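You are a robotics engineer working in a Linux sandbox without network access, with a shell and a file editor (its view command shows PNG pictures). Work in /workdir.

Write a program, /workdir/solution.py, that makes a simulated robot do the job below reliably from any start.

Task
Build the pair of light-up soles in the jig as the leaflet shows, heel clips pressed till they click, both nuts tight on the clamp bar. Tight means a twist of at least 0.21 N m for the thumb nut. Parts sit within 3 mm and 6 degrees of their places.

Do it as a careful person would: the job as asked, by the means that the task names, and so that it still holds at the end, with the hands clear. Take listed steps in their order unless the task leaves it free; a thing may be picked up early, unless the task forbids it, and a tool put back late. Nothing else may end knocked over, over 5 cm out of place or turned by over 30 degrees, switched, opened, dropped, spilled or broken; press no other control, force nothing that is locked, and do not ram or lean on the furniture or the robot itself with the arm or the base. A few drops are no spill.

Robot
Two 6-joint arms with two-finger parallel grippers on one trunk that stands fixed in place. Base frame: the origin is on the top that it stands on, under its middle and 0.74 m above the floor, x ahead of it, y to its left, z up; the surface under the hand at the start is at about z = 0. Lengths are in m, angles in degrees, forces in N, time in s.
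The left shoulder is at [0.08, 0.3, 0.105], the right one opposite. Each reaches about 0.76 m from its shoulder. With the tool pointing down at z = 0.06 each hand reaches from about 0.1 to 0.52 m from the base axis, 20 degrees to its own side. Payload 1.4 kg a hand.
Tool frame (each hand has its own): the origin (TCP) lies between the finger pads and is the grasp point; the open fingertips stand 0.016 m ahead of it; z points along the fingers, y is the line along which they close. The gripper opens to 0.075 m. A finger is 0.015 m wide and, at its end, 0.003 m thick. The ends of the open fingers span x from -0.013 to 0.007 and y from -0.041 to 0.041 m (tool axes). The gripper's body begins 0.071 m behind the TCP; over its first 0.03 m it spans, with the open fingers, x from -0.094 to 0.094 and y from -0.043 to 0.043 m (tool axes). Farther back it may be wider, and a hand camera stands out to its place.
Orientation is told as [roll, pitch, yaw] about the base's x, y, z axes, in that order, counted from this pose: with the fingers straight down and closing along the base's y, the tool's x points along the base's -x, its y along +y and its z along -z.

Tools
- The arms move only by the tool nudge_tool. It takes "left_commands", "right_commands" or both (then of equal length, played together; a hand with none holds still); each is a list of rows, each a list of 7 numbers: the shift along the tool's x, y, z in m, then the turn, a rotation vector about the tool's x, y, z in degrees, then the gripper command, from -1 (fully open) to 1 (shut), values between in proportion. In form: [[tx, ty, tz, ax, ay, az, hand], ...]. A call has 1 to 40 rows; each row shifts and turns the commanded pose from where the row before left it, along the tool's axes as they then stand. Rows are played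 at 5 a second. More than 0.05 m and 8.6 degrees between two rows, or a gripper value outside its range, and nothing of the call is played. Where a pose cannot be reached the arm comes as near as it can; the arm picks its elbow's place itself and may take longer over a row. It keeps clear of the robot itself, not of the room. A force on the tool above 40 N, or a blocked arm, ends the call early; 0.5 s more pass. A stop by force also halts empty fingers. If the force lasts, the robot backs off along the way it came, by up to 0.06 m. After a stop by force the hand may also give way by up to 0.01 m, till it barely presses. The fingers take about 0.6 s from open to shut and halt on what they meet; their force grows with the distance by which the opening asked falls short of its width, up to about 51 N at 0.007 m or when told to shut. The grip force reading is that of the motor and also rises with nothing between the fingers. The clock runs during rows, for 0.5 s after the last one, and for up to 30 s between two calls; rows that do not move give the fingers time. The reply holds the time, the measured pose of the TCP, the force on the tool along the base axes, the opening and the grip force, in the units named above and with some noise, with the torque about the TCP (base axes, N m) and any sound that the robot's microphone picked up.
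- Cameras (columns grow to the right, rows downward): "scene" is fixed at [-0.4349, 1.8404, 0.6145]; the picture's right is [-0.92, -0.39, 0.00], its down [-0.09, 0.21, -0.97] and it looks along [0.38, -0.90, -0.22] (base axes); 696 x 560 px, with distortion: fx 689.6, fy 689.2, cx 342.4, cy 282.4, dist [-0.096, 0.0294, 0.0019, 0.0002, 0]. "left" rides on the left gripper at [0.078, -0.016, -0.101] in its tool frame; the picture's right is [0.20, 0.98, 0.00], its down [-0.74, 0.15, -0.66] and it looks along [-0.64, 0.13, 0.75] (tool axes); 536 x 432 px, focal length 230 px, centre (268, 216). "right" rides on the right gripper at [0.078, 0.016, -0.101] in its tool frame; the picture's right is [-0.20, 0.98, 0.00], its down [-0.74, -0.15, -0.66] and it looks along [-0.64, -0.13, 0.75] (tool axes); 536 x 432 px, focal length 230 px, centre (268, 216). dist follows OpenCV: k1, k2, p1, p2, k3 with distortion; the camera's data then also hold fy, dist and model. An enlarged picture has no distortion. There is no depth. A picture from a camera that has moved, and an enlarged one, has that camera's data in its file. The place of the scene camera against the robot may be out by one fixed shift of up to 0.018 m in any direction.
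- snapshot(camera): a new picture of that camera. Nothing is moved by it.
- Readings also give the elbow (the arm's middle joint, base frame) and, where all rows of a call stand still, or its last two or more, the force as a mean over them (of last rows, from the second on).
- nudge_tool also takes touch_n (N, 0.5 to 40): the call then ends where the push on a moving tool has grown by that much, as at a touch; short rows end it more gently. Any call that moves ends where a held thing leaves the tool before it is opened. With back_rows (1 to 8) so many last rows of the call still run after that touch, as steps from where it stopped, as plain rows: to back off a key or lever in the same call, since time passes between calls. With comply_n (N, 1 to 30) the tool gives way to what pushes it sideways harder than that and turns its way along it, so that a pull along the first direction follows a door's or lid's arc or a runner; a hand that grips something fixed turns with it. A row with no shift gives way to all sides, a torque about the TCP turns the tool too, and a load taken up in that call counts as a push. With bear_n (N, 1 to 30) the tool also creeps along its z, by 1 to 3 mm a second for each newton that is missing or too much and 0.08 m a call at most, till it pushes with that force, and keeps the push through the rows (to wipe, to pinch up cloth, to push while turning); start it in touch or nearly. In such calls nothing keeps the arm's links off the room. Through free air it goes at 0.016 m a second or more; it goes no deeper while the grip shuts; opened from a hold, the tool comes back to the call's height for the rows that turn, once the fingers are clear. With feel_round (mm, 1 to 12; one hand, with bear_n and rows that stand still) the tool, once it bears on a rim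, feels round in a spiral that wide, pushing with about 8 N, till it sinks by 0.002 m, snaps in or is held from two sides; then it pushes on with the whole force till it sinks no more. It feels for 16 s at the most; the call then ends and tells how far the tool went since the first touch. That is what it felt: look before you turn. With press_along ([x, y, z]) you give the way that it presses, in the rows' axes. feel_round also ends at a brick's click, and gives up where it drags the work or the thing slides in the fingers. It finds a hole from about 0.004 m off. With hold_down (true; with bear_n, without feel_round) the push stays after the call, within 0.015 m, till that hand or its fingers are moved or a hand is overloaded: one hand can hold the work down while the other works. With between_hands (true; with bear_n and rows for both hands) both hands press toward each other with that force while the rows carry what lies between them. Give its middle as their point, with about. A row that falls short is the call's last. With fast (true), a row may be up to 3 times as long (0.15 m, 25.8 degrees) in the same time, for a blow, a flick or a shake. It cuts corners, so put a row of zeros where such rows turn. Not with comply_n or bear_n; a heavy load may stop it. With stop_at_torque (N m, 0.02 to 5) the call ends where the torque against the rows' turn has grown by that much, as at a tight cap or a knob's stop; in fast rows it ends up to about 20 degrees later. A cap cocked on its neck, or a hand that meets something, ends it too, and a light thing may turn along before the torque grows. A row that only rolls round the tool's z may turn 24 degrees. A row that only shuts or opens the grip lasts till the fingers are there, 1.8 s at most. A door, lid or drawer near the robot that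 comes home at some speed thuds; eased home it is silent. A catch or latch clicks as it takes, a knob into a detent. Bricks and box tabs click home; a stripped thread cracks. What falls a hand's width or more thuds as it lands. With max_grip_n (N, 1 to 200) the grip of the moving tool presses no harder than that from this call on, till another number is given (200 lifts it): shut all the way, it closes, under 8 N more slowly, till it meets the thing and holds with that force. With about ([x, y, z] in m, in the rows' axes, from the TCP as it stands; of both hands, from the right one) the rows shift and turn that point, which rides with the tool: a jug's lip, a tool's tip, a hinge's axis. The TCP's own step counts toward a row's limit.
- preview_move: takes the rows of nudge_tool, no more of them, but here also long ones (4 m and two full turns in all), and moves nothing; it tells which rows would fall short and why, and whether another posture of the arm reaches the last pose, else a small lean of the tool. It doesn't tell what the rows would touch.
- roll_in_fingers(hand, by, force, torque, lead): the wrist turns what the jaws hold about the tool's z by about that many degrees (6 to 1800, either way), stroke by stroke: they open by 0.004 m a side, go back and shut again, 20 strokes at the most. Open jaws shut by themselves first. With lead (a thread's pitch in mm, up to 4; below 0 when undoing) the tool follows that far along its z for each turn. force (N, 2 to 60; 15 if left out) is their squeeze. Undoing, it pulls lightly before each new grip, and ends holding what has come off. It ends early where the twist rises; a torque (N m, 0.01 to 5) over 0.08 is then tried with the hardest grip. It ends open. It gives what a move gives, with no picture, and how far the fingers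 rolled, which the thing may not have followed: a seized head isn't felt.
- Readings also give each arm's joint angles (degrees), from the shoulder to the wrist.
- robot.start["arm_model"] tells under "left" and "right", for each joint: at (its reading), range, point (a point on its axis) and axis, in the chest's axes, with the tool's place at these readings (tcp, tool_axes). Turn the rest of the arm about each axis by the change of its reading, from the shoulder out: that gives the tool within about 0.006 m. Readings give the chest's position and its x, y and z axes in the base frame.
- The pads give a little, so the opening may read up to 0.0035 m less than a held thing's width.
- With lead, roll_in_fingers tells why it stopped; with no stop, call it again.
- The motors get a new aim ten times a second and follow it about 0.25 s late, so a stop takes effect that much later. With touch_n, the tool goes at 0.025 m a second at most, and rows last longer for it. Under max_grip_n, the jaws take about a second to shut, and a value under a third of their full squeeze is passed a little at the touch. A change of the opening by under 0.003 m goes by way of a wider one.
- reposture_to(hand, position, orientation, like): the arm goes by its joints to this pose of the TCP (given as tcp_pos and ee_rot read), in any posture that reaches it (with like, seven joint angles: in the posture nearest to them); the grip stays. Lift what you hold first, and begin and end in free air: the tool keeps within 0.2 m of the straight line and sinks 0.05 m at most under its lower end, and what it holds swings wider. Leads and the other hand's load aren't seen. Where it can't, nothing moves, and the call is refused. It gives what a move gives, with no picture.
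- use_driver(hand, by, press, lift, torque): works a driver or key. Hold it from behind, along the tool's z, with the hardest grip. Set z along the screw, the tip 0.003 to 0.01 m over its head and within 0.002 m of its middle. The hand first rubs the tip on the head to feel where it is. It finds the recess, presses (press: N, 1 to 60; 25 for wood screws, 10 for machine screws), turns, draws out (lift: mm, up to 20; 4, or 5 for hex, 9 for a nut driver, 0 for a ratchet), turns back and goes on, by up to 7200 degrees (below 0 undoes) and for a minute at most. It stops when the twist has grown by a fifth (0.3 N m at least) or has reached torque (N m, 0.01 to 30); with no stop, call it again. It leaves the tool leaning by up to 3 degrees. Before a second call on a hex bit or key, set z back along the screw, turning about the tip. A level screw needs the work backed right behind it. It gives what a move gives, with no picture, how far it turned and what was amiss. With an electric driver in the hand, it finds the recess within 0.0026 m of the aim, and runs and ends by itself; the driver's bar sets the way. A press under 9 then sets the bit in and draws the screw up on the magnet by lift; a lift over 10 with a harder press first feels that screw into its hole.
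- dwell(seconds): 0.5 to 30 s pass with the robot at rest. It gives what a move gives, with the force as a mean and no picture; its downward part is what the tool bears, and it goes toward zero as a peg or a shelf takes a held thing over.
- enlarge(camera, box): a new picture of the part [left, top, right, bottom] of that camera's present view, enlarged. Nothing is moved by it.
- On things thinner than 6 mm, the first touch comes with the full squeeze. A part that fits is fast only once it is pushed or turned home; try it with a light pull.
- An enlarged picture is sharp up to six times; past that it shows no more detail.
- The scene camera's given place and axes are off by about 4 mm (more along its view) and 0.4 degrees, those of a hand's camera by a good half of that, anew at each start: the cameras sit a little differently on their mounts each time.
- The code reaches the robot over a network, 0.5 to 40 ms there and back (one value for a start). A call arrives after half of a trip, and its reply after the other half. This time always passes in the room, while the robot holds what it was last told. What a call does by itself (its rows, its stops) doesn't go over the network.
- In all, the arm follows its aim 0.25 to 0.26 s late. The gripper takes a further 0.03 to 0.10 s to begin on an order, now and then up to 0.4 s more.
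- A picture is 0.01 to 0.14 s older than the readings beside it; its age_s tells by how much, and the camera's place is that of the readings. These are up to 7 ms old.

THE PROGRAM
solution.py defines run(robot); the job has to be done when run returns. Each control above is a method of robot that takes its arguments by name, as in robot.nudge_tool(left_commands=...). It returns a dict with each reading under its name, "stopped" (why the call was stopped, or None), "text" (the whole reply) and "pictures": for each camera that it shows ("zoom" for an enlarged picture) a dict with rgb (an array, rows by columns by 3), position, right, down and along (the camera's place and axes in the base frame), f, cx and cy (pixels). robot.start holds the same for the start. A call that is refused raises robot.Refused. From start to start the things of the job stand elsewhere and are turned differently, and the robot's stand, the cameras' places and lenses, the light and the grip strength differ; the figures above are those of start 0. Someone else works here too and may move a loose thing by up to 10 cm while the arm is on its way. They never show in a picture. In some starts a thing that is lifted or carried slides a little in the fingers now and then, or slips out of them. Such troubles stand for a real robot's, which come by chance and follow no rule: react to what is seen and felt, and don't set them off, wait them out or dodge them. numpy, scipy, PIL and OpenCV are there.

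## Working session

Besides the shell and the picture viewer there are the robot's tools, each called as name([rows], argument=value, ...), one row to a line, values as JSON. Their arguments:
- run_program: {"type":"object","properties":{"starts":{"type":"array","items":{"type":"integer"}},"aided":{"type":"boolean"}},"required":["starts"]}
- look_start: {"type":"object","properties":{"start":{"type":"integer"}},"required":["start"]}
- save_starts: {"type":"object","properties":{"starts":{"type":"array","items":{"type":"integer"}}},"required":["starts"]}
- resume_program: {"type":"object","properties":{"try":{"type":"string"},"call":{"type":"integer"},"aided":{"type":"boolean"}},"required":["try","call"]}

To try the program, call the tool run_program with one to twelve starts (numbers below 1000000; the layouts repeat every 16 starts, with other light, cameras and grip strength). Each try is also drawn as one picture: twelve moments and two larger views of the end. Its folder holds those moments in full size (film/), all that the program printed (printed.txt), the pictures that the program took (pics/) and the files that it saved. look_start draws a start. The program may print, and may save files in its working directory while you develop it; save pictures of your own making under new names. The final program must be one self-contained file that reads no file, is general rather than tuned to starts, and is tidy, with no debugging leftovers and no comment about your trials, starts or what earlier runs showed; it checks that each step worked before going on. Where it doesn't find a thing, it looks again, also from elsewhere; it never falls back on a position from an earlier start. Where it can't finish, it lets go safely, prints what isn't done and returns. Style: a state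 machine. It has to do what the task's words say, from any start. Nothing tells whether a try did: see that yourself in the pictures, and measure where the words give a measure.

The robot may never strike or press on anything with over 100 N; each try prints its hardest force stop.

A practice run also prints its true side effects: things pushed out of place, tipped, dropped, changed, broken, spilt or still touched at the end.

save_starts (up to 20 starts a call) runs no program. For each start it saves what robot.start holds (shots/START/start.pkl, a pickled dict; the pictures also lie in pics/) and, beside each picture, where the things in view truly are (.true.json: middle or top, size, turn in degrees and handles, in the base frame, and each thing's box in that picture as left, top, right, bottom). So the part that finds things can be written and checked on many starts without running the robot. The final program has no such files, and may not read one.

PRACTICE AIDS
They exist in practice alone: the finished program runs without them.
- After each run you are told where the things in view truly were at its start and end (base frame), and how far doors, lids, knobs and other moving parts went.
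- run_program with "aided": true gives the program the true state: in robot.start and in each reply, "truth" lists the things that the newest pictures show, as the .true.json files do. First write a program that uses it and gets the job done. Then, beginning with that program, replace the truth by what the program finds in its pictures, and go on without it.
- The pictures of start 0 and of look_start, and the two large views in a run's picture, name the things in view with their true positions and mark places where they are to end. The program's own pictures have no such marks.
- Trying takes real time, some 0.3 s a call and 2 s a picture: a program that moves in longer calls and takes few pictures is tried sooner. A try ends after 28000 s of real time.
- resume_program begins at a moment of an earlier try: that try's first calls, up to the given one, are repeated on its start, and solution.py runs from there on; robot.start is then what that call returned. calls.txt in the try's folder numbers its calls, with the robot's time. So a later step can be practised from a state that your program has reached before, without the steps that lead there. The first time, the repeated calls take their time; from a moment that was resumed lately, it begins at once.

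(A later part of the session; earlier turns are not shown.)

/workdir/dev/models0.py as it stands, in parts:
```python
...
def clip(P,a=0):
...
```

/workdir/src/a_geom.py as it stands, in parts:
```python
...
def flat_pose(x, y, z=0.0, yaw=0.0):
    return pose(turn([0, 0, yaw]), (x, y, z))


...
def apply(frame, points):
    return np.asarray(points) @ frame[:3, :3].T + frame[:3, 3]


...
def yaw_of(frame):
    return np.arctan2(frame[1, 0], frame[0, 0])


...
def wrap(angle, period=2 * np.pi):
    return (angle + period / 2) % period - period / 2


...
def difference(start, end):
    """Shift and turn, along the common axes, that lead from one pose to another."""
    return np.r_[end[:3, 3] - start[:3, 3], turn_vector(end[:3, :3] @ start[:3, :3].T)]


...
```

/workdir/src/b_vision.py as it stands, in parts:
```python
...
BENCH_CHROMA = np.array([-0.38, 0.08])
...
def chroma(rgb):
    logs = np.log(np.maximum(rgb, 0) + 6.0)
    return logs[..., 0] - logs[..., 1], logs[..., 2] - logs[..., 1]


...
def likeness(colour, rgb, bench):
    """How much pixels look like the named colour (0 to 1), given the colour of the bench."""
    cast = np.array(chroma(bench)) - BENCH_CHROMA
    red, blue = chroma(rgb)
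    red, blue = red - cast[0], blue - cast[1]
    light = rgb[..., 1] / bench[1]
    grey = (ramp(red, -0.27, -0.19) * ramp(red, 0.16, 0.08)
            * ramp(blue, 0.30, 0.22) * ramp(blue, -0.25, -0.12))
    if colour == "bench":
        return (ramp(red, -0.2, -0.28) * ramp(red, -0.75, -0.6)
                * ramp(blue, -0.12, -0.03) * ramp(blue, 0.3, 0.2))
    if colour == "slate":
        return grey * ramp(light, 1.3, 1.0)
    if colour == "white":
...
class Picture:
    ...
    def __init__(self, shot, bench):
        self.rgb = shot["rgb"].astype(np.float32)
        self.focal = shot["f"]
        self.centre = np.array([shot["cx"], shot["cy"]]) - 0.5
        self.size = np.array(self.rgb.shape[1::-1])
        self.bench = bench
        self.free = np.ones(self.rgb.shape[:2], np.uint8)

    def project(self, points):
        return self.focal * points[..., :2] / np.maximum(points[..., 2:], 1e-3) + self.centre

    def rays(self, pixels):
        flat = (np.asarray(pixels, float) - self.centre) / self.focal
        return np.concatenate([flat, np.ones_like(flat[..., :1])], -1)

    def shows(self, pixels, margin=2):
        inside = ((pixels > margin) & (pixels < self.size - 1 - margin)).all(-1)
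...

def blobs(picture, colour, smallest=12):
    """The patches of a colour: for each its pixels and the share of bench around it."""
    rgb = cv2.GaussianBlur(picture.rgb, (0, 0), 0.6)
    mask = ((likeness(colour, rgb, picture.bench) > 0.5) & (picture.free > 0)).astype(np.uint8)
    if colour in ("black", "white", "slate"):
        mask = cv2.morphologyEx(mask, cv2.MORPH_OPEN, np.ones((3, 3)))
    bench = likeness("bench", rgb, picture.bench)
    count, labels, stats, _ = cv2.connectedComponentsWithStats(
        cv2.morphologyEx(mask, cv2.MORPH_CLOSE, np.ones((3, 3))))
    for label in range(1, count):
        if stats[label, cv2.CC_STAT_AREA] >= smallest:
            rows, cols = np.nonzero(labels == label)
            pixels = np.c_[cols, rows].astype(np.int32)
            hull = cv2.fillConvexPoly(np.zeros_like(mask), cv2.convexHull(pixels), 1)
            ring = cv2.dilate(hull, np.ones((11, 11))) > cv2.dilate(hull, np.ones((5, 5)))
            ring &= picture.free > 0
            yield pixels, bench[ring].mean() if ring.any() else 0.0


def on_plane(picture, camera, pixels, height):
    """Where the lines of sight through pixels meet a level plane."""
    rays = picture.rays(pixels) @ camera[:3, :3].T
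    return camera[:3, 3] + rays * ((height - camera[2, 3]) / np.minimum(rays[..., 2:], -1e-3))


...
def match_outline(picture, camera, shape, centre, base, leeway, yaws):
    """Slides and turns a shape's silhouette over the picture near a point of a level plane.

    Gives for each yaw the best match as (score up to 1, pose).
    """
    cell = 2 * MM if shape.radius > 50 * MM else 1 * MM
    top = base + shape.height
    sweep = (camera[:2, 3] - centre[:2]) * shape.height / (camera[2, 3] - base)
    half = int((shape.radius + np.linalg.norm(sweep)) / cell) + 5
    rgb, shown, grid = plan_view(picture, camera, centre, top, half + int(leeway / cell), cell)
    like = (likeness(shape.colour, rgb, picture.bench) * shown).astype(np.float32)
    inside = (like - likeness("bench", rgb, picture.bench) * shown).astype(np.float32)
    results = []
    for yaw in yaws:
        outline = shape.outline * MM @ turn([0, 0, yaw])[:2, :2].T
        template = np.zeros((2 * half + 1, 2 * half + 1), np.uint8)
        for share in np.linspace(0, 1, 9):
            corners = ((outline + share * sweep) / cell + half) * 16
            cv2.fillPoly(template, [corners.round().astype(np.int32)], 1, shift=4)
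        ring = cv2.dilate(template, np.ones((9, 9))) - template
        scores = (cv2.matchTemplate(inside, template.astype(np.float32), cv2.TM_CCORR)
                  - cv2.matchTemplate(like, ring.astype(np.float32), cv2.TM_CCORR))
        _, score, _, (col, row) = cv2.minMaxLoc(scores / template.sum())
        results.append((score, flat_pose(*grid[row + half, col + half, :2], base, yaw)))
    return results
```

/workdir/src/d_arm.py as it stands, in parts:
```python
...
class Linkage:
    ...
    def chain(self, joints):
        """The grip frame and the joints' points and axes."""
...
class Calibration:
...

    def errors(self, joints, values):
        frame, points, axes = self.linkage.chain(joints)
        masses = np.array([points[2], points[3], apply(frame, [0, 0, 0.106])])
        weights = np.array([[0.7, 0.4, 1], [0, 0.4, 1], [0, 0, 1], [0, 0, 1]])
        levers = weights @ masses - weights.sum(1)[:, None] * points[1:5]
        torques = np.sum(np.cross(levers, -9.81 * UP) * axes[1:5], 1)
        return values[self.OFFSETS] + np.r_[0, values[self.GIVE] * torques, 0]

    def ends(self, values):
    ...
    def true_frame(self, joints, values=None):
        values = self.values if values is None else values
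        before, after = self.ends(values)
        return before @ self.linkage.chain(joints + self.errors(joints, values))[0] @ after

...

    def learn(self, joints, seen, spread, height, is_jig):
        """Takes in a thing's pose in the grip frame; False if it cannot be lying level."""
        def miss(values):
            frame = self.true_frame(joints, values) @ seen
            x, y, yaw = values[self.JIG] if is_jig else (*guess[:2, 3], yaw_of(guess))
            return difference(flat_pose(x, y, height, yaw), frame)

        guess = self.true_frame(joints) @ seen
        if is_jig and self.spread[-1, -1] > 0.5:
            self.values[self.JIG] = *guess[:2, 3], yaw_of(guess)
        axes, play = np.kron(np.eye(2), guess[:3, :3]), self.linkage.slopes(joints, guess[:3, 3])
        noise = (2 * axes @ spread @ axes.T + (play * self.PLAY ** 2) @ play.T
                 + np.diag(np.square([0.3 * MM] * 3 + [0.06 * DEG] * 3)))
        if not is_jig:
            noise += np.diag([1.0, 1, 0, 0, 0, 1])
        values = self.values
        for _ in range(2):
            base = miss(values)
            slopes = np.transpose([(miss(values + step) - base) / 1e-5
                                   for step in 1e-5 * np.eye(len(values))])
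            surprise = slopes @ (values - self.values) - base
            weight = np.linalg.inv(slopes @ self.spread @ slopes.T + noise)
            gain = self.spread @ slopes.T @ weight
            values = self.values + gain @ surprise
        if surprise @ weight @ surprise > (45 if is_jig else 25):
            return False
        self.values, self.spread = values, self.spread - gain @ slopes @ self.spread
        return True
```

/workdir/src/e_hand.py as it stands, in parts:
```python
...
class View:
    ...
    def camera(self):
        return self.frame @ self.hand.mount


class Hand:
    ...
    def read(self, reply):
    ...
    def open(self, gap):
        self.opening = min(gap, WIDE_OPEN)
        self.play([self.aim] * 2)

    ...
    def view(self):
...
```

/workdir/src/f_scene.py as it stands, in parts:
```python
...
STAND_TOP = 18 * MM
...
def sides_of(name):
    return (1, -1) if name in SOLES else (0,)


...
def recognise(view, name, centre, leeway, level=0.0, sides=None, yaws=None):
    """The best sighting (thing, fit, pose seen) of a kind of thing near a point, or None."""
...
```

```bash
cd /workdir; cat src/e_hand.py src/f_scene.py; cat solution.py; cat dev/base.py dev/devrun.py dev/t_survey.py
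```

```text
class Trouble(Exception):
    """A step did not work out; the state machine decides how to go on."""


def finger_sections(gap):
    """Corners of the slices of both fingers, from the tips back, in the grip frame."""
    slices = [(0, 6, 3), (14, 19, 5.5), (27, 30, 7.6), (68, 70, 26), (80, 80, 30)]
    return [np.array([[(x, side * (gap / MM / 2 + y), z) for x in (-5.8, far) for y in (-1, thick)]
                      for z, far, thick in slices]) * MM for side in (1, -1)]


def hand_points(gap):
    """Points spread over the outside of a hand, in the grip frame."""
    points = []
    for slices in finger_sections(gap + 2 * MM):
        slices = np.concatenate([slices, (slices[:, :2] + slices[:, 2:]) / 2], 1)
        points += [low + share * (high - low) for low, high in zip(slices, slices[1:])
                   for share in (0, 0.33, 0.67)]
    body = [(x, y, z) for x in (-105, -50, 0, 50, 98) for y in (-65, -20, 20, 65) for z in (87, 160)]
    return np.vstack(points + [np.array(body) * MM])


class View:
    """Pictures that a hand took from one place."""

    def __init__(self, hand, joints):
        self.hand, self.joints, self.pictures = hand, joints, []

    @property
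    def frame(self):
        return self.hand.calibration.true_frame(self.joints)

    @property
    def camera(self):
        return self.frame @ self.hand.mount


class Hand:
    """One arm with its gripper and camera. Poses given to it and by it are true ones."""

    def __init__(self, robot, name):
        self.robot, self.name, self.side = robot, name, 1 if name == "left" else -1
        self.linkage = Linkage(robot.start, name)
        self.calibration = Calibration(self.linkage)
        self.opening, self.bench = WIDE_OPEN, np.array([80.0, 120.0, 130.0])
        self.load = self.hold = self.mount = self.told_mount = None
        self.read(robot.start)
        self.aim = self.reading

    def read(self, reply):
        angles = Rotation.from_euler("xyz", reply[self.name + "_ee_rot"], degrees=True)
        self.reading = pose(angles.as_matrix() @ TOOL_DOWN, reply[self.name + "_tcp_pos"]) @ GRIP
        self.joints = self.linkage.joints_at(self.reading)
        self.gap = reply[self.name + "_finger_gap"]
        self.force = np.array(reply[self.name + "_ft_force"])
        self.reply = reply
        return reply

    @property
    def frame(self):
        return self.calibration.true_frame(self.joints)

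    def reading_for(self, frame):
        return self.linkage.chain(self.calibration.joints_for(frame))[0]

    def play(self, aims, rest=0, **options):
        """Sends the hand through motor poses in one call and gives the reply."""
        rows = []
        for aim in list(aims) + [aims[-1]] * rest:
            step = GRIP @ inverse(self.aim) @ aim @ inverse(GRIP)
            grip = np.clip(1 - 2 * self.opening / WIDE_OPEN, -1, 1)
            rows.append([float(value) for value in (*step[:3, 3], *turn_vector(step) / DEG, grip)])
            self.aim = aim
        reply = self.read(self.robot.nudge_tool(**{self.name + "_commands": rows}, **options))
        lag = difference(self.aim, self.reading)
        yielded = reply["stopped"] or "bear_n" in options or "comply_n" in options
        if yielded or "out of reach" in reply["text"]:
            self.aim = self.reading
        elif not options:
            self.aim = moved(self.aim, 0.25 * lag)
        return reply

    def follow(self, path, pace, rest):
        """Plays a dense path of motor poses, easing in and out, at `pace` metres a row."""
        steps = np.array([difference(a, b) for a, b in zip(path, path[1:])])
        lengths = np.maximum(np.linalg.norm(steps[:, :3], axis=1) / pace,
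                             np.linalg.norm(steps[:, 3:], axis=1) / min(7 * DEG, pace * 4))
        marks = np.r_[0, np.cumsum(lengths + 1e-9)]
        count = int(marks[-1] * 1.2) + 2
        speeds = np.minimum(np.minimum(np.arange(count), np.arange(count)[::-1]) + 0.7, 2.5)
        speeds = np.ones(count) if count < 14 else speeds
        aims = []
        for mark in np.cumsum(speeds) / speeds.sum() * marks[-1]:
            i = min(np.searchsorted(marks, mark) - 1, len(steps) - 1)
            aims.append(moved(path[i], steps[i] * (mark - marks[i]) / (marks[i + 1] - marks[i])))
        for first in range(0, count, 36):
            reply = self.play(aims[first:first + 36], rest if first + 36 >= count else 0)
            if reply["stopped"]:
                raise Trouble(f"the {self.name} arm was stopped: {reply['stopped']}")

    def travel(self, *frames, pace=30 * MM, rest=2):
        """Goes through poses by even turns of the joints."""
        joints, path = self.linkage.joints_at(self.aim), [self.aim]
        for frame in frames:
            goal = self.calibration.joints_for(frame)
            count = int(np.abs(goal - joints).max() / (4 * DEG)) + 1
            path += [self.linkage.chain(joints + (goal - joints) * (i + 1) / count)[0]
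                     for i in range(count)]
            joints = goal
        self.follow(path, pace, rest)

    def slide(self, *frames, pace=12 * MM, rest=1):
        """Goes through poses on straight lines."""
        self.follow([self.aim] + [self.reading_for(frame) for frame in frames], pace, rest)

    def settle(self, frame, level=0.6 * MM, height=0.8 * MM, angle=0.5 * DEG, tries=6):
        """Edges the hand to a pose against the joints' friction."""
        for _ in range(tries):
            miss = difference(self.frame, frame)
            if (np.linalg.norm(miss[:2]) < level and abs(miss[2]) < height
                    and np.linalg.norm(miss[3:]) < angle):
                return
            self.play([moved(self.aim, 0.8 * miss)], rest=1)

    def feel(self, shift, force):
        """Moves slowly by a shift, but only as far as a touch. Tells whether it touched."""
        count = int(np.linalg.norm(shift) / (3 * MM)) + 1
        aims = [shifted(self.aim, shift * (i + 1) / count) for i in range(count)]
        return bool(self.play(aims, touch_n=force)["stopped"])

    def open(self, gap):
        self.opening = min(gap, WIDE_OPEN)
        self.play([self.aim] * 2)

    def shut(self, force=200):
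        self.opening = 0.0
        self.play([self.aim] * 2, max_grip_n=force)

    def picture(self, shot):
        picture = Picture(shot, self.bench)
        to_camera = inverse(self.mount)
        for slices in finger_sections(self.gap):
            for low, high in zip(slices, slices[1:]):
                picture.cover(apply(to_camera, np.vstack([low, high])), 0.006)
        body = [(x, y, z) for x in (-14, 100) for y in (-75, 75) for z in (75, 120)]
        picture.cover(apply(to_camera, np.array(body) * MM), 0.01)
        return picture

    def view(self):
        shot = self.robot.snapshot(camera=self.name)["pictures"][self.name]
        told = pose(nearest_rotation(np.transpose([shot["right"], shot["down"], shot["along"]])),
                    shot["position"])
        if self.told_mount is None:
            self.mount = self.told_mount = inverse(self.reading) @ told
        colour = bench_colour(shot["rgb"])
        self.bench = self.bench if colour is None else colour
        view = View(self, self.linkage.joints_at(told @ inverse(self.told_mount)))
        view.pictures.append(self.picture(shot))
        return view

    def enlarge(self, view, points):
        """Adds an enlarged picture of some points to a view that was just taken."""
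        wide = view.pictures[0]
        pixels = wide.project(apply(inverse(view.camera), points)).clip(0, wide.size)
        size = wide.size * np.clip(((np.ptp(pixels, axis=0) + 24) / wide.size).max(), 0.2, 1)
        corner = np.clip((pixels.min(0) + pixels.max(0) - size) / 2, 0, wide.size - size)
        box = [int(value) for value in (*corner, *(corner + size))]
        view.pictures.append(
            self.picture(self.robot.enlarge(camera=self.name, box=box)["pictures"]["zoom"]))

    def find_mount(self, views):
        """Learns where the camera truly sits from where it sees the open fingers."""
        pivot, steps = inverse(self.told_mount), []
        for view in views:
            picture = copy.copy(view.pictures[0])
            picture.free = np.ones_like(picture.free)
            fit = fit_edges([picture], [(SHAPES["fingers", 0], pivot)], pivot,
                            [3 * MM] * 3 + [0.15 * DEG] * 3, 5 * MM)
            steps.append(np.r_[fit.support, fit.step])
        best = sorted(steps, key=lambda step: -step[0])[:max(3, len(steps) // 3)]
        self.mount = inverse(pivot @ moved(np.eye(4), np.median(best, 0)[1:]))

    def polar(self, swing, reach, height, lean=0.0):
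        """A pose given from the arm's foot; `swing` counts outward, away from the other arm."""
        return (flat_pose(*self.linkage.foot, self.side * swing)
                @ pose(turn([0, -lean, 0]), (reach, 0, height)))

    def within_reach(self, frame):
        """The pose, leant outward and rolled back as little as the joints' limits ask for."""
        outward = unit((frame[:3, 3] - self.linkage.foot) * [1, 1, 0])
        for lean in np.arange(0, 60, 2) * DEG:
            leant = moved(frame, np.r_[0, 0, 0, np.cross(outward, UP) * lean])
            roll = self.linkage.solve(leant)[0][5]
            excess = (roll - np.clip(roll, -105 * DEG, 105 * DEG)) * self.linkage.senses[5]
            if lean > 0 and self.calibration.room(leant) < 1.5 * DEG:
                leant = leant @ flat_pose(0, 0, 0, -excess)
            if self.calibration.room(leant) > 1.5 * DEG:
                return leant
        raise Trouble(f"the {self.name} arm cannot reach {frame[:3, 3].round(2)}")


# ------------------------------------------------------------------------------------ the bench

STAND_TOP = 18 * MM
SOLES = ("outsole", "midsole", "insole")
SYMMETRY = {"light module": np.pi, "arch shank": np.pi, "gel pad": np.pi, "clamp bar": np.pi,
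            "thumb nut": 10 * DEG}
COUNTS = {"jig": 1, "outsole": 2, "midsole": 2, "insole": 2, "clamp bar": 1, "light module": 2,
          "arch shank": 2, "gel pad": 2, "heel clip": 2, "thumb nut": 2}


class Thing:
    """A part or the jig. `seat` is its pose in the jig's frame once it is built in."""

    def __init__(self, name, side, frame, merit=0.0):
        self.name, self.side, self.frame, self.merit = name, side, frame, merit
        self.shape, self.seat = SHAPES[name, side], None

    def corners(self, frame=None):
        outline = self.shape.outline * MM
        points = [np.c_[outline, np.full(len(outline), z)] for z in (0, self.shape.height)]
        return apply(self.frame if frame is None else frame, np.vstack(points))

    def distance(self, point):
        return np.linalg.norm(self.frame[:2, 3] - point[:2])


def sides_of(name):
    return (1, -1) if name in SOLES else (0,)


def level_of(name, frame):
    """The height of what a loose thing lies on."""
    return STAND_TOP if name == "insole" and frame[2, 3] > STAND_TOP / 2 else 0.0


def shown_share(view, thing):
    pixels = view.pictures[0].project(apply(inverse(view.camera), thing.corners()))
    return view.pictures[0].shows(pixels).mean()


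def measure(view, thing, reach=4 * MM, others=()):
    """Fits a loose thing to a view, starting from its pose; gives the fit and the pose seen."""
    to_camera = inverse(view.camera)
    spread = view.hand.calibration.spread
    tilt = np.clip(2 * np.sqrt(spread[3, 3]), 1.5 * DEG, 4 * DEG)
    start = to_camera @ thing.frame
    fit = fit_edges(view.pictures, [(thing.shape, start)], start,
                    [10 * MM, 10 * MM, tilt * 0.15, tilt, tilt, 8 * DEG], reach,
                    [(other.shape, to_camera @ other.frame) for other in others])
    return fit, view.hand.mount @ fit.change @ start


def take_in(view, thing, fit, seen):
    """Lets a thing that lies level teach the arm, then notes where it is."""
    level = level_of(thing.name, view.frame @ seen)
    thing.level = view.hand.calibration.learn(view.joints, seen, fit.spread, level,
                                              thing.name == "jig")
    thing.frame = view.frame @ seen
    if thing.level:
        flat = flat_pose(*thing.frame[:2, 3], level, yaw_of(thing.frame))
        miss = difference(np.eye(4), inverse(thing.frame) @ flat)[2:5]
        noise = fit.spread[2:5, 2:5] + np.diag(np.square([0.2 * MM, 0.05 * DEG, 0.05 * DEG]))
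        step = fit.spread[:, 2:5] @ np.linalg.solve(noise, miss)
        thing.frame = thing.frame @ moved(np.eye(4), step)


def recognise(view, name, centre, leeway, level=0.0, sides=None, yaws=None):
    """The best sighting (thing, fit, pose seen) of a kind of thing near a point, or None."""
    picture, camera, trials = view.pictures[0], view.camera, []
    period = SYMMETRY.get(name, 2 * np.pi)
    for side in sides or sides_of(name):
        shape = SHAPES[name, side]
        step = np.clip(7 * MM / shape.radius, 3 * DEG, 10 * DEG)
        angles = np.arange(0, period, step) if yaws is None else np.arange(*yaws, step)
        matches = match_outline(picture, camera, shape, centre, level, leeway, angles)
        score, frame = max(matches, key=lambda match: match[0])
        trials.append((score, side, frame))
        turned = [match for match in matches if abs(wrap(yaw_of(match[1]) - yaw_of(frame))) > 2]
        if turned and (name in SOLES or name == "jig"):
            score, frame = max(turned, key=lambda match: match[0])
            trials.append((score, side, frame))
    sightings = []
    for score, side, frame in trials:
        thing = Thing(name, side, frame)
        if score > 0.3 and shown_share(view, thing) > 0.55:
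            fit, seen = measure(view, thing, 7 * MM if thing.shape.radius > 50 * MM else 3 * MM)
            sightings.append((thing, fit, seen))
    best = max(sightings, key=lambda sighting: sighting[1].support, default=None)
    return best if best and best[1].support > 0.7 else None


def sight_all(view, name):
    """Every sighting of a kind of thing in a view."""
    picture, shape = view.pictures[0], SHAPES[name, sides_of(name)[0]]
    for pixels, bench_around in blobs(picture, shape.colour):
        level = STAND_TOP if name == "insole" else 0.0
        points = on_plane(picture, view.camera, pixels[::1 + len(pixels) // 3000],
                          level + shape.height * 0.7)[:, :2]
        centre, size, _ = cv2.minAreaRect(points.astype(np.float32))
        near = np.linalg.norm(centre - view.camera[:2, 3]) < 0.42
        if near and bench_around > 0.25 and 1.1 < max(size) / shape.radius < 2.4 + 20 * MM / shape.radius:
            sighting = recognise(view, name, np.array(centre), max(10 * MM, shape.radius / 2), level)
            if sighting:
                yield sighting
import sys
sys.path.insert(0,'/workdir/dev')
from base import *
def run(robot):
    hands=[Hand(robot,h) for h in HANDS];log=[]
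    for h in hands: h.travel(h.polar(60*DEG,.2,.15))
    for h in hands:
        h.read(robot.dwell(seconds=1));k=0
        for r,z,lean,sw in((.17,.15,0,np.arange(80,-61,-28)),(.32,.15,4,np.arange(-60,81,20)),(.45,.15,16,np.arange(80,-61,-20))):
            for a in sw:
                h.travel(h.polar(a*DEG,r,z,lean*DEG),pace=.04)
                shot=robot.snapshot(camera=h.name)
                log.append(dict(hand=h.name,shot=shot['pictures'][h.name],reply={k:v for k,v in h.reply.items() if k!='pictures'},truth=shot.get('truth')))
        h.travel(h.polar(-50*DEG,.3,.15),h.polar(60*DEG,.2,.15))
    pickle.dump((robot.start,log),open('survey.pkl','wb'))
import sys,pickle,os
sys.path.insert(0,'/workdir/dev')
for _f in sorted(os.listdir('/workdir/src')):
    if _f.endswith('.py') and _f[0] in os.environ.get('PARTS','abcdefghij'): exec(compile(open('/workdir/src/'+_f).read(),'/workdir/src/'+_f,'exec'))
from mont import mont
from kin import Arm as KArm, cam_pose, pose_of, IDX
np.set_printoptions(precision=3,suppress=True,linewidth=170)
def loadlog(r): return pickle.load(open(f'/workdir/runs/{r}/log.pkl','rb'))
def draw(pic,bodies,others=(),scale=2,reach=1e-3,match=True):
    im=pic.rgb.copy();im[pic.free==0]*=0.6;im[pic.free==0,2]+=40
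    im=cv2.resize(im.clip(0,255).astype('u1'),None,fx=scale,fy=scale,interpolation=cv2.INTER_CUBIC)
    e=visible_edges(bodies,others);p=pic.project(e[:,:3]);ok=pic.shows(p,4);e=e[ok];p=p[ok]
    if len(e)==0: return im
    f,a,s=pic.match_edges(e,reach)
    for q,ss in zip(p,s):
        c=tuple(int(round(v*16)) for v in (q+.5)*scale-.5)
        cv2.circle(im,c,14,(0,255,0) if ss>.15 else (255,0,0),-1,cv2.LINE_AA,4)
    return im
"""dev harness: execs src, counts calls, logs to file, checkpoints"""
import sys,os,pickle,time
sys.path.insert(0,'/workdir/dev')
class Counting:
    def __init__(s,robot,n=0): s.r=robot;s.n=n;s.start=robot.start;s.truth=None
    def __getattr__(s,k):
        f=getattr(s.r,k)
        def call(**kw):
            r=f(**kw);s.n+=1
            if r.get('truth') is not None: s.truth=r['truth']
            return r
        return call
from base import *
import time,sys
class Fake:
    def __init__(s,start): s.start=start
    def snapshot(s,camera): return {'pictures':{camera:s.shot}}
TN={'lilac outsole':'outsole','white midsole':'midsole','pink insole':'insole'}
def load(run):
    start,log=pickle.load(open(f'/workdir/runs/{run}/survey.pkl','rb'));rb=Fake(start);hands={h:Hand(rb,h) for h in HANDS};views={h:[] for h in HANDS};truth=[]
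    for e in log:
        h=hands[e['hand']];h.read(e['reply']);rb.shot=e['shot'];views[h.name].append(h.view())
        for t in e['truth'] or []:
            if not any(t['name']==u['name'] and t['centre']==u['centre'] for u in truth): truth.append(t)
    return hands,views,truth
if __name__=='__main__':
  for run in sys.argv[1:]:
    hands,views,truth=load(run);print('=====',run);t0=time.time()
    for n,h in hands.items():
        h.find_mount(views[n]);print(n,'mount',(difference(h.told_mount,h.mount)[:3]*1e3).round(1));S=[]
        for names in(('jig',)+SOLES,[k for k in COUNTS if k not in SOLES+('jig',)]):
            for i,v in enumerate(views[n]):
                for name in names:
                    for th,fit,seen in sight_all(v,name):
                        take_in(v,th,fit,seen);S.append((i,v,th,fit,seen))
        rows={}
        for i,v,th,fit,seen in S:
            W=v.frame@seen
            c=[t for t in truth if TN.get(t['name'],t['name'])==th.name and np.linalg.norm(np.array(t['centre'][:2])-W[:2,3])<.04]
            if th.name=='jig': rows.setdefault('jig',[]).append(f'{W[0,3]*1e3:.0f},{W[1,3]*1e3:.0f},{yaw_of(W)/DEG:.0f}|{fit.support:.2f}{"" if th.level else "!"}');continue
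            if not c: print('   FALSE',i,th.name,W[:3,3],round(fit.support,2),th.level);continue
            t=c[0];d=(W[:2,3]-t['centre'][:2])*1e3;dy=wrap(yaw_of(W)-np.radians(t['yaw']+(0 if th.name=='clamp bar' else 90)),SYMMETRY.get(th.name,2*np.pi))/DEG
            rows.setdefault(f"{th.name} {t['centre'][:2]}",[]).append(f'{"_LR"[th.side]}{d[0]:.0f},{d[1]:.0f},{dy:.0f}|{fit.support:.2f}{"" if th.level else "!"}');t['found']=1
        for k,r in rows.items(): print('  ',k,len(r),' '.join(r[:6]))
    print('missing',[(t['name'],t['centre']) for t in truth if 'found' not in t],len(truth),time.time()-t0)
```

View /workdir/start0/pics/000_scene.png

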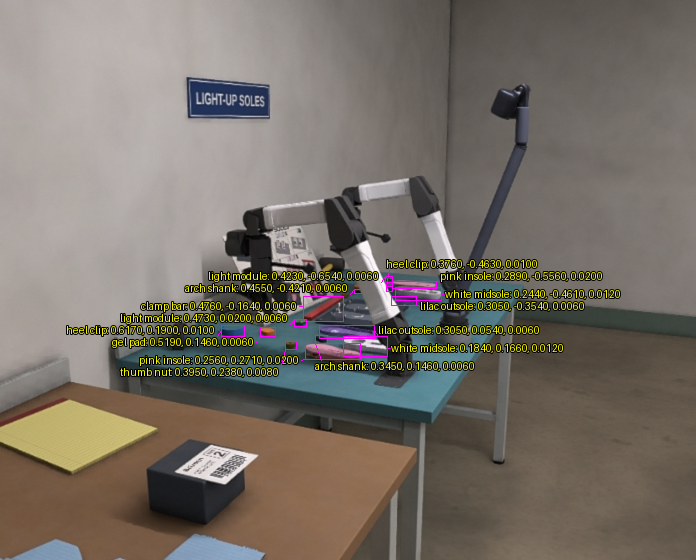

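```bash
cd /workdir; ls runs tmp pics| head -120; cat dev/layouts.py dev/mont.py; ls runs/008_start0
```

```text
pics:

runs:
002_start1
003_start4
004_start4
005_start1
005_start16
005_start4
007_start4
007_start7
008_start0
008_start11
008_start14
008_start5
008_start6
008_start9

tmp:
a.png
b.png
jig2.pkl
kin0.pkl
parts1.pkl
import json,sys,numpy as np,cv2
col={'lilac outsole':(160,100,220),'white midsole':(255,255,255),'light module':(0,200,0),'arch shank':(120,120,120),'gel pad':(255,140,0),'pink insole':(255,160,200),'clamp bar':(255,0,0),'heel clip':(60,120,255),'thumb nut':(200,180,0)}
S=300
W=np.zeros((4*240,4*520,3),np.uint8)
for s in range(16):
    t=json.load(open(f'shots/{s}/pics/000_scene.true.json'))['things']
    im=np.zeros((240,520,3),np.uint8)+30
    P=lambda x,y:(int(260-y*S),int(230-x*S))
    for y in(.3,-.3): cv2.circle(im,P(.06,y),10,(200,200,200),1); cv2.circle(im,P(.06,y),int(.55*S),(70,70,70),1)
    for x in t:
        a=np.radians(x['yaw']);R=np.array([[np.cos(a),-np.sin(a)],[np.sin(a),np.cos(a)]])
        c=np.array([[1,1],[1,-1],[-1,-1],[-1,1]])*np.array(x['size'][:2])/2
        p=c@R.T+x['centre'][:2]
        cv2.polylines(im,[np.array([P(*q) for q in p])],True,col[x['name']],1)
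    cv2.putText(im,str(s),(5,20),0,.6,(255,255,255))
    W[(s//4)*240:(s//4+1)*240,(s%4)*520:(s%4+1)*520]=im
    print(s,[ (x['centre'][:2],x['yaw']) for x in t if x['name'] in('lilac outsole','clamp bar')], json.load(open(f'shots/{s}/pics/000_scene.json'))['position'])
cv2.imwrite('tmp/a.png',W[...,::-1])
import sys
from PIL import Image, ImageDraw
def mont(files,out,cols=3,scale=1.0,labels=None):
    ims=[Image.open(f).convert('RGB') if isinstance(f,str) else Image.fromarray(f) for f in files]
    if scale!=1: ims=[i.resize((int(i.width*scale),int(i.height*scale)),Image.LANCZOS) for i in ims]
    w=max(i.width for i in ims);h=max(i.height for i in ims)
    cols=min(cols,len(ims))
    rows=(len(ims)+cols-1)//cols
    W=Image.new('RGB',(w*cols,h*rows))
    d=ImageDraw.Draw(W)
    for k,i in enumerate(ims):
        W.paste(i,((k%cols)*w,(k//cols)*h))
        lab=labels[k] if labels else (files[k].split('/')[-1] if isinstance(files[k],str) else str(k))
        d.text(((k%cols)*w+3,(k//cols)*h+3),lab,fill=(255,255,0))
    W.save(out)
if __name__=='__main__':
    mont(sys.argv[4:],sys.argv[1],int(sys.argv[2]),float(sys.argv[3]))
calls.txt
film
film.png
pics
printed.txt
solution.py
survey.pkl
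```

```bash
cd /workdir; python3 dev/layouts.py >/dev/null; ls -la runs/008_start0/pics | head -5; cat runs/008_start9/calls.txt | tail -5 | cut -c1-300
```

```text
total 14172
drwxr-xr-x 2 agent agent   4096 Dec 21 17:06 .
drwxr-xr-x 4 agent agent   4096 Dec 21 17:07 ..
-rw-r--r-- 1 agent agent    198 Jan  1  1970 000_left.json
-rw-r--r-- 1 agent agent 280270 Jan  1  1970 000_left.png
90 84.1 s nudge_tool
91 84.1 s snapshot
92 84.9 s nudge_tool
93 84.9 s snapshot
94 85.7 s nudge_tool
```

View /workdir/tmp/a.png

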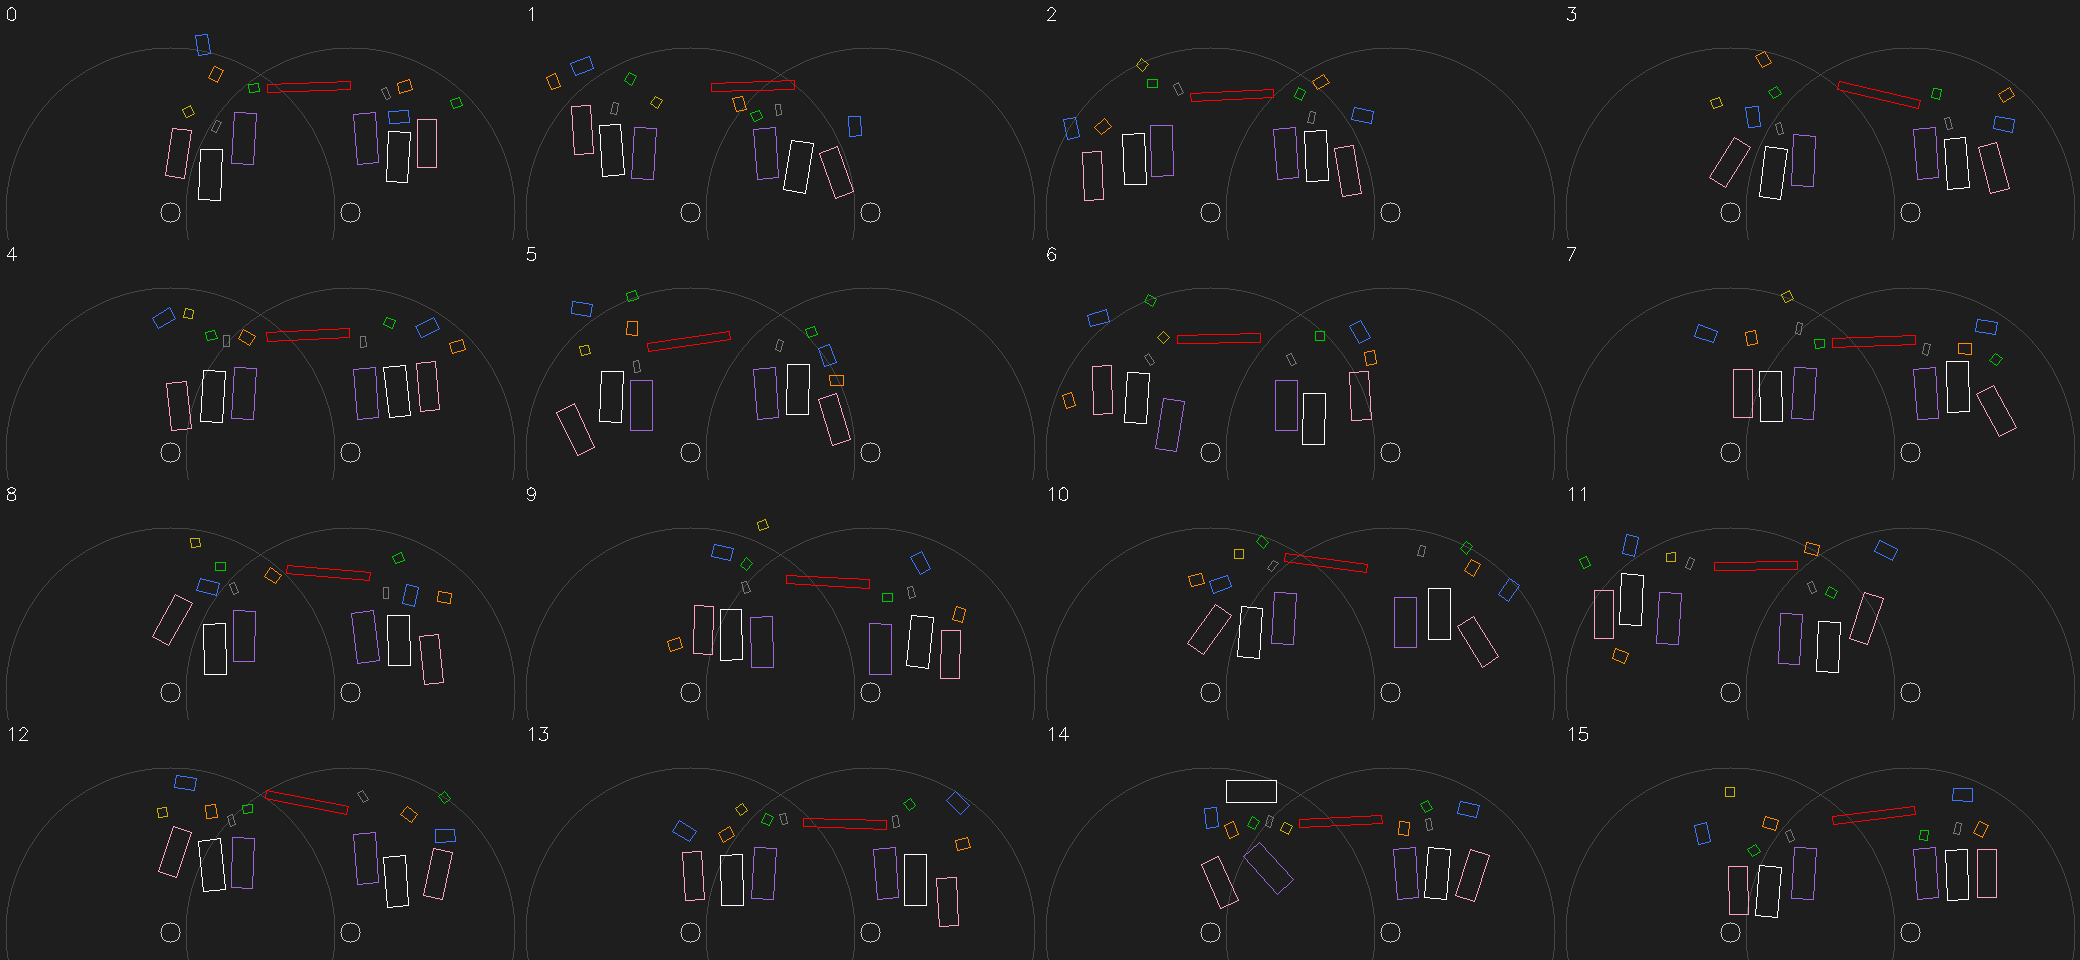

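```bash
cd /workdir; python3 - <<'EOF'
import re
p='src/b_vision.py';s=open(p).read()
a=s.index('def blobs(');b=s.index('def on_plane(')
s=s[:a]+'''def blobs(picture, colour, smallest=12):
    """The patches of a colour: for each its pixels and the share of bench around it."""
    mask = (picture.mask(colour) & picture.free).astype(np.uint8)
    if colour in ("black", "white", "slate"):
        mask = cv2.morphologyEx(mask, cv2.MORPH_OPEN, np.ones((3, 3)))
    count, labels, stats, _ = cv2.connectedComponentsWithStats(
        cv2.morphologyEx(mask, cv2.MORPH_CLOSE, np.ones((3, 3))))
    for label, (left, top, width, height, area) in enumerate(stats[1:], 1):
        if area >= smallest:
            corner = np.maximum([left - 6, top - 6], 0)
            box = np.s_[corner[1]:top + height + 6, corner[0]:left + width + 6]
            pixels = np.argwhere(labels[box] == label)[:, ::-1].astype(np.int32)
            hull = cv2.fillConvexPoly(np.zeros_like(mask[box]), cv2.convexHull(pixels), 1)
            ring = cv2.dilate(hull, np.ones((11, 11))) > cv2.dilate(hull, np.ones((5, 5)))
            ring &= picture.free[box] > 0
            yield pixels + corner, picture.mask("bench")[box][ring].mean() if ring.any() else 0.0


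'''+s[b:]
s=s.replace('''        self.free = np.ones(self.rgb.shape[:2], np.uint8)

''','''        self.free = np.ones(self.rgb.shape[:2], np.uint8)
        self.masks = {}

    def mask(self, colour):
        if colour not in self.masks:
            smooth = cv2.GaussianBlur(self.rgb, (0, 0), 0.6)
            self.masks[colour] = likeness(colour, smooth, self.bench) > 0.5
        return self.masks[colour]

''')
s=s.replace('''    cast = np.array(chroma(bench)) - BENCH_CHROMA
''','''    cast = (np.array(chroma(bench)) - BENCH_CHROMA).tolist()
''').replace("light = rgb[..., 1] / bench[1]","light = rgb[..., 1] / float(bench[1])")
s=s.replace("cell = 2 * MM if shape.radius > 50 * MM else 1 * MM","cell = np.clip(shape.radius / 30, 1 * MM, 4 * MM)")
open(p,'w').write(s)

p='src/d_arm.py';s=open(p).read()
s=s.replace('''    def errors(self, joints, values):
        frame, points, axes = self.linkage.chain(joints)
        masses = np.array([points[2], points[3], apply(frame, [0, 0, 0.106])])
        weights = np.array([[0.7, 0.4, 1], [0, 0.4, 1], [0, 0, 1], [0, 0, 1]])
        levers = weights @ masses - weights.sum(1)[:, None] * points[1:5]
        torques = np.sum(np.cross(levers, -9.81 * UP) * axes[1:5], 1)
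        return values[self.OFFSETS] + np.r_[0, values[self.GIVE] * torques, 0]
''','''    def torques(self, joints):
        frame, points, axes = self.linkage.chain(joints)
        masses = np.array([points[2], points[3], apply(frame, [0, 0, 0.106])])
        weights = np.array([[0.7, 0.4, 1], [0, 0.4, 1], [0, 0, 1], [0, 0, 1]])
        levers = weights @ masses - weights.sum(1)[:, None] * points[1:5]
        return np.sum(np.cross(levers, -9.81 * UP) * axes[1:5], 1)

    def errors(self, joints, values):
        return values[self.OFFSETS] + np.r_[0, values[self.GIVE] * self.torques(joints), 0]
''')
a=s.index('    def learn(');
s=s[:a]+'''    def slopes(self, joints, values, point):
        """How a point of the hand truly shifts and turns with each unknown."""
        by_joint = self.linkage.slopes(joints + self.errors(joints, values), point)
        frame, level = self.true_frame(joints, values), np.eye(3)[:2]
        return np.c_[by_joint, by_joint[:, 1:5] * self.torques(joints), np.r_[UP, 0, 0, 0],
                     np.c_[np.cross(level, point - self.linkage.foot), level].T,
                     np.r_[frame[:3, :3], np.zeros((3, 3))],
                     np.c_[np.cross(frame[:3, :3].T, point - frame[:3, 3]), frame[:3, :3].T].T,
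                     np.zeros((6, 3))]

    def learn(self, joints, seen, spread, height, is_jig):
        """Takes in a thing's pose in the grip frame; False if it cannot be lying level."""
        guess = self.true_frame(joints) @ seen
        if is_jig and self.spread[-1, -1] > 0.5:
            self.values[self.JIG] = *guess[:2, 3], yaw_of(guess)
        axes, play = np.kron(np.eye(2), guess[:3, :3]), self.linkage.slopes(joints, guess[:3, 3])
        noise = (2 * axes @ spread @ axes.T + (play * self.PLAY ** 2) @ play.T
                 + np.diag(np.square([0.3 * MM] * 3 + [0.06 * DEG] * 3)))
        if not is_jig:
            noise += np.diag([1.0, 1, 0, 0, 0, 1])
        values = self.values
        for _ in range(2):
            frame = self.true_frame(joints, values) @ seen
            x, y, yaw = values[self.JIG] if is_jig else (*frame[:2, 3], yaw_of(frame))
            slopes = self.slopes(joints, values, frame[:3, 3])
            slopes[[0, 1, 5], self.JIG] = -np.eye(3) * is_jig
            surprise = slopes @ (values - self.values) - difference(flat_pose(x, y, height, yaw), frame)
            weight = np.linalg.inv(slopes @ self.spread @ slopes.T + noise)
            gain = self.spread @ slopes.T @ weight
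            values = self.values + gain @ surprise
        if surprise @ weight @ surprise > (45 if is_jig else 25):
            return False
        self.values, self.spread = values, self.spread - gain @ slopes @ self.spread
        return True
'''
open(p,'w').write(s)

p='src/f_scene.py';s=open(p).read()
s=s.replace('''def recognise(view, name, centre, leeway, level=0.0, sides=None, yaws=None):''','''def recognise(view, name, centre, leeway, level=0.0, sides=None, axis=None):''')
s=s.replace('''        angles = np.arange(0, period, step) if yaws is None else np.arange(*yaws, step)
''','''        angles = np.arange(0, period, step)
        if axis is not None:
            angles = angles[np.abs(wrap(angles - axis, np.pi)) < 13 * DEG]
''')
a=s.index('def sight_all(')
s=s[:a]+'''def candidates(view, name):
    """Where a kind of thing may lie, as (middle, level, direction of its length or None)."""
    picture, shape = view.pictures[0], SHAPES[name, sides_of(name)[0]]
    level = STAND_TOP if name == "insole" else 0.0
    for pixels, bench_around in blobs(picture, shape.colour):
        points = on_plane(picture, view.camera, pixels[::1 + len(pixels) // 3000],
                          level + shape.height * 0.7)[:, :2]
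        centre, size, angle = cv2.minAreaRect(points.astype(np.float32))
        near = np.linalg.norm(centre - view.camera[:2, 3]) < 0.42
        fits = 1.1 < max(size) / shape.radius < 2.4 + 20 * MM / shape.radius
        if near and fits and bench_around > 0.25:
            slender = shape.radius > 50 * MM and max(size) > 1.7 * min(size) and name != "jig"
            yield np.array(centre), level, (angle + 90 * (size[1] > size[0])) * DEG if slender else None


def sight_all(view, name, skip=lambda centre: False):
    """Every sighting of a kind of thing in a view."""
    leeway = max(10 * MM, SHAPES[name, sides_of(name)[0]].radius / 2)
    for centre, level, axis in candidates(view, name):
        sighting = not skip(centre) and recognise(view, name, centre, leeway, level, axis=axis)
        if sighting:
            yield sighting
'''
open(p,'w').write(s)
EOF
cd dev; python3 -m cProfile -o /tmp/p.out t_survey.py 008_start0 | cut -c1-170; python3 -c "
import pstats;pstats.Stats('/tmp/p.out').sort_stats('cumtime').print_stats(22)" | cut -c1-150 | tail -26
```

```text
===== 008_start0
left mount [ 2.3 -1.   0.9]
   FALSE 21 thumb nut [ 0.466 -0.339 -0.   ] 0.99 True
   insole [0.256, 0.271] 4 L-9,2,0|1.00 L-9,1,0|1.00 L-10,-0,0|0.98 L-12,0,0|0.86
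   outsole [0.305, 0.054] 5 R-8,2,0|0.96 R-10,1,0|0.91 R-10,0,0|1.00 R-9,1,1|1.00 R-8,1,1|1.00
   midsole [0.184, 0.166] 3 L-8,0,1|0.98 L-9,-0,1|0.94 L-11,0,1|0.97
   jig 1 320,-149,0|0.94
   arch shank [0.345, 0.146] 7 _-6,1,1|0.76 _-7,1,0|0.95 _-8,1,1|0.99 _-9,1,1|0.99 _-9,1,1|0.75 _-8,1,1|0.90
   gel pad [0.519, 0.146] 9 _-4,1,1|0.99 _-7,1,12|1.00 _-7,1,2|0.98 _-7,2,2|0.86 _-7,1,1|1.00 _-6,2,1|0.98
   thumb nut [0.395, 0.238] 7 _-13,4,4|0.97 _-13,2,4|1.00 _-17,0,5|1.00 _-14,-2,4|1.00 _-12,-0,4|1.00 _-10,3,4|1.00
   light module [0.473, 0.02] 7 _-6,1,-0|0.79 _-9,1,0|0.80 _-8,2,0|0.72 _-6,2,-0|0.95 _-7,-0,0|1.00 _-9,1,1|0.94
   heel clip [0.617, 0.19] 6 _-9,3,0|0.78 _-8,3,-0|0.87 _-6,4,0|0.92 _-8,2,-0|0.95 _-7,2,0|0.94 _-11,1,1|0.85
   clamp bar [0.476, -0.164] 2 _-6,-1,0|0.99 _-6,0,-0|0.99
right mount [-0.6  1.1  1.8]
   FALSE 1 thumb nut [ 0.474 -0.334 -0.   ] 1.0 True
   FALSE 3 thumb nut [ 0.475 -0.338 -0.001] 0.97 True
   FALSE 4 thumb nut [ 0.478 -0.34   0.002] 1.0 True
   FALSE 8 thumb nut [ 0.477 -0.338  0.006] 0.98 True
   FALSE 9 thumb nut [ 0.477 -0.339  0.003] 1.0 True
   FALSE 10 thumb nut [ 0.477 -0.338  0.002] 0.99 True
   FALSE 11 thumb nut [ 0.476 -0.338  0.002] 0.99 True
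   FALSE 18 thumb nut [ 0.48  -0.336  0.007] 0.95 True
   insole [0.289, -0.556] 5 R14,7,0|0.95 R10,7,0|0.89 R8,2,0|0.97! R9,4,0|0.91! R11,6,0|0.93!
   outsole [0.305, -0.354] 4 L10,5,0|1.00! L7,2,0|0.99! L7,-1,0|0.98! L9,-4,0|0.99
   midsole [0.244, -0.461] 3 R11,6,1|0.99! R8,3,1|0.89! R8,-0,1|0.92!
   jig 2 342,-155,0|0.96 339,-155,0|0.99
   outsole [0.305, 0.054] 5 R11,-3,-0|0.79 R12,-6,-0|0.96 R9,-4,-0|0.89 R8,-1,-0|0.92 R8,-6,0|1.00
   midsole [0.184, 0.166] 2 L8,-6,0|0.88 L8,-7,1|0.96
   insole [0.256, 0.271] 2 L8,-6,-0|0.97 L7,-7,0|0.98
   arch shank [0.455, -0.421] 7 _2,7,-3|0.94 _2,5,-2|0.96 _13,-4,-1|1.00 _9,-4,1|0.96 _8,-1,-0|0.95 _7,2,-1|0.81
   gel pad [0.478, -0.483] 7 _-3,10,1|0.79 _1,8,10|0.97 _9,-1,-0|0.99 _9,2,-0|0.97 _10,5,-0|0.99 _10,3,-0|0.97
   heel clip [0.376, -0.463] 8 _3,8,-1|0.82 _5,5,0|0.89! _7,1,1|0.82 _7,-1,-1|0.89 _7,0,1|0.92 _7,2,1|0.91
   light module [0.473, 0.02] 5 _14,-5,-1|0.76 _9,-4,0|0.80 _7,1,0|0.98 _8,-3,0|0.87 _10,-5,0|0.89
   arch shank [0.345, 0.146] 3 _14,-3,-1|0.97 _8,-2,0|0.96 _9,-4,1|0.93
   thumb nut [0.395, 0.238] 3 _10,-7,4|0.97 _6,-6,3|0.97 _6,-7,5|0.99
   clamp bar [0.476, -0.164] 4 _10,-5,0|1.00 _9,-4,1|1.00! _8,-1,1|1.00! _7,-2,0|1.00
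   gel pad [0.519, 0.146] 5 _8,-4,27|0.74 _5,-5,-6|0.96 _7,-0,1|0.96 _9,-2,3|0.98 _10,-4,2|0.99
   light module [0.423, -0.654] 5 _6,5,2|0.74 _7,8,3|0.76 _13,7,1|0.94 _11,5,0|0.95 _9,3,1|0.92
missing [] 16 73.1686704158783

   ncalls  tottime  percall  cumtime  percall filename:lineno(function)
    555/1    0.012    0.000   75.559   75.559 {built-in method builtins.exec}
        1    0.016    0.016   75.559   75.559 t_survey.py:1(<module>)
      570    0.015    0.000   69.541    0.122 /workdir/src/f_scene.py:111(sight_all)
      274    0.056    0.000   53.923    0.197 /workdir/src/f_scene.py:69(recognise)
      355    3.069    0.009   32.553    0.092 /workdir/src/b_vision.py:376(match_outline)
    19312   23.358    0.001   23.358    0.001 {matchTemplate}
      373    2.209    0.006   21.295    0.057 /workdir/src/b_vision.py:294(fit_edges)
      329    0.016    0.000   20.219    0.061 /workdir/src/f_scene.py:43(measure)
      714    0.099    0.000   15.602    0.022 /workdir/src/f_scene.py:96(candidates)
     1980    2.388    0.001    9.858    0.005 /workdir/src/b_vision.py:220(match_edges)
     7221    0.112    0.000    8.834    0.001 /workdir/src/d_arm.py:110(true_frame)
     3038    0.455    0.000    8.434    0.003 /workdir/src/b_vision.py:342(blobs)
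     6571    0.016    0.000    8.115    0.001 /workdir/src/e_hand.py:31(frame)
     6181    0.027    0.000    7.690    0.001 /workdir/src/e_hand.py:35(camera)
     3038    0.150    0.000    6.381    0.002 /workdir/src/b_vision.py:193(mask)
     3174    1.234    0.000    6.332    0.002 /workdir/src/b_vision.py:146(likeness)
    15534    1.970    0.000    5.424    0.000 /workdir/src/d_arm.py:32(chain)
     7481    0.078    0.000    4.765    0.001 /workdir/src/d_arm.py:101(errors)
     7741    0.318    0.000    4.487    0.001 /workdir/src/d_arm.py:94(torques)
     1980    0.383    0.000    4.137    0.002 /workdir/src/b_vision.py:263(visible_edges)
    95213    3.909    0.000    3.909    0.000 {method 'reduce' of 'numpy.ufunc' objects}
     6392    2.786    0.000    2.786    0.000 /workdir/src/b_vision.py:128(chroma)
```

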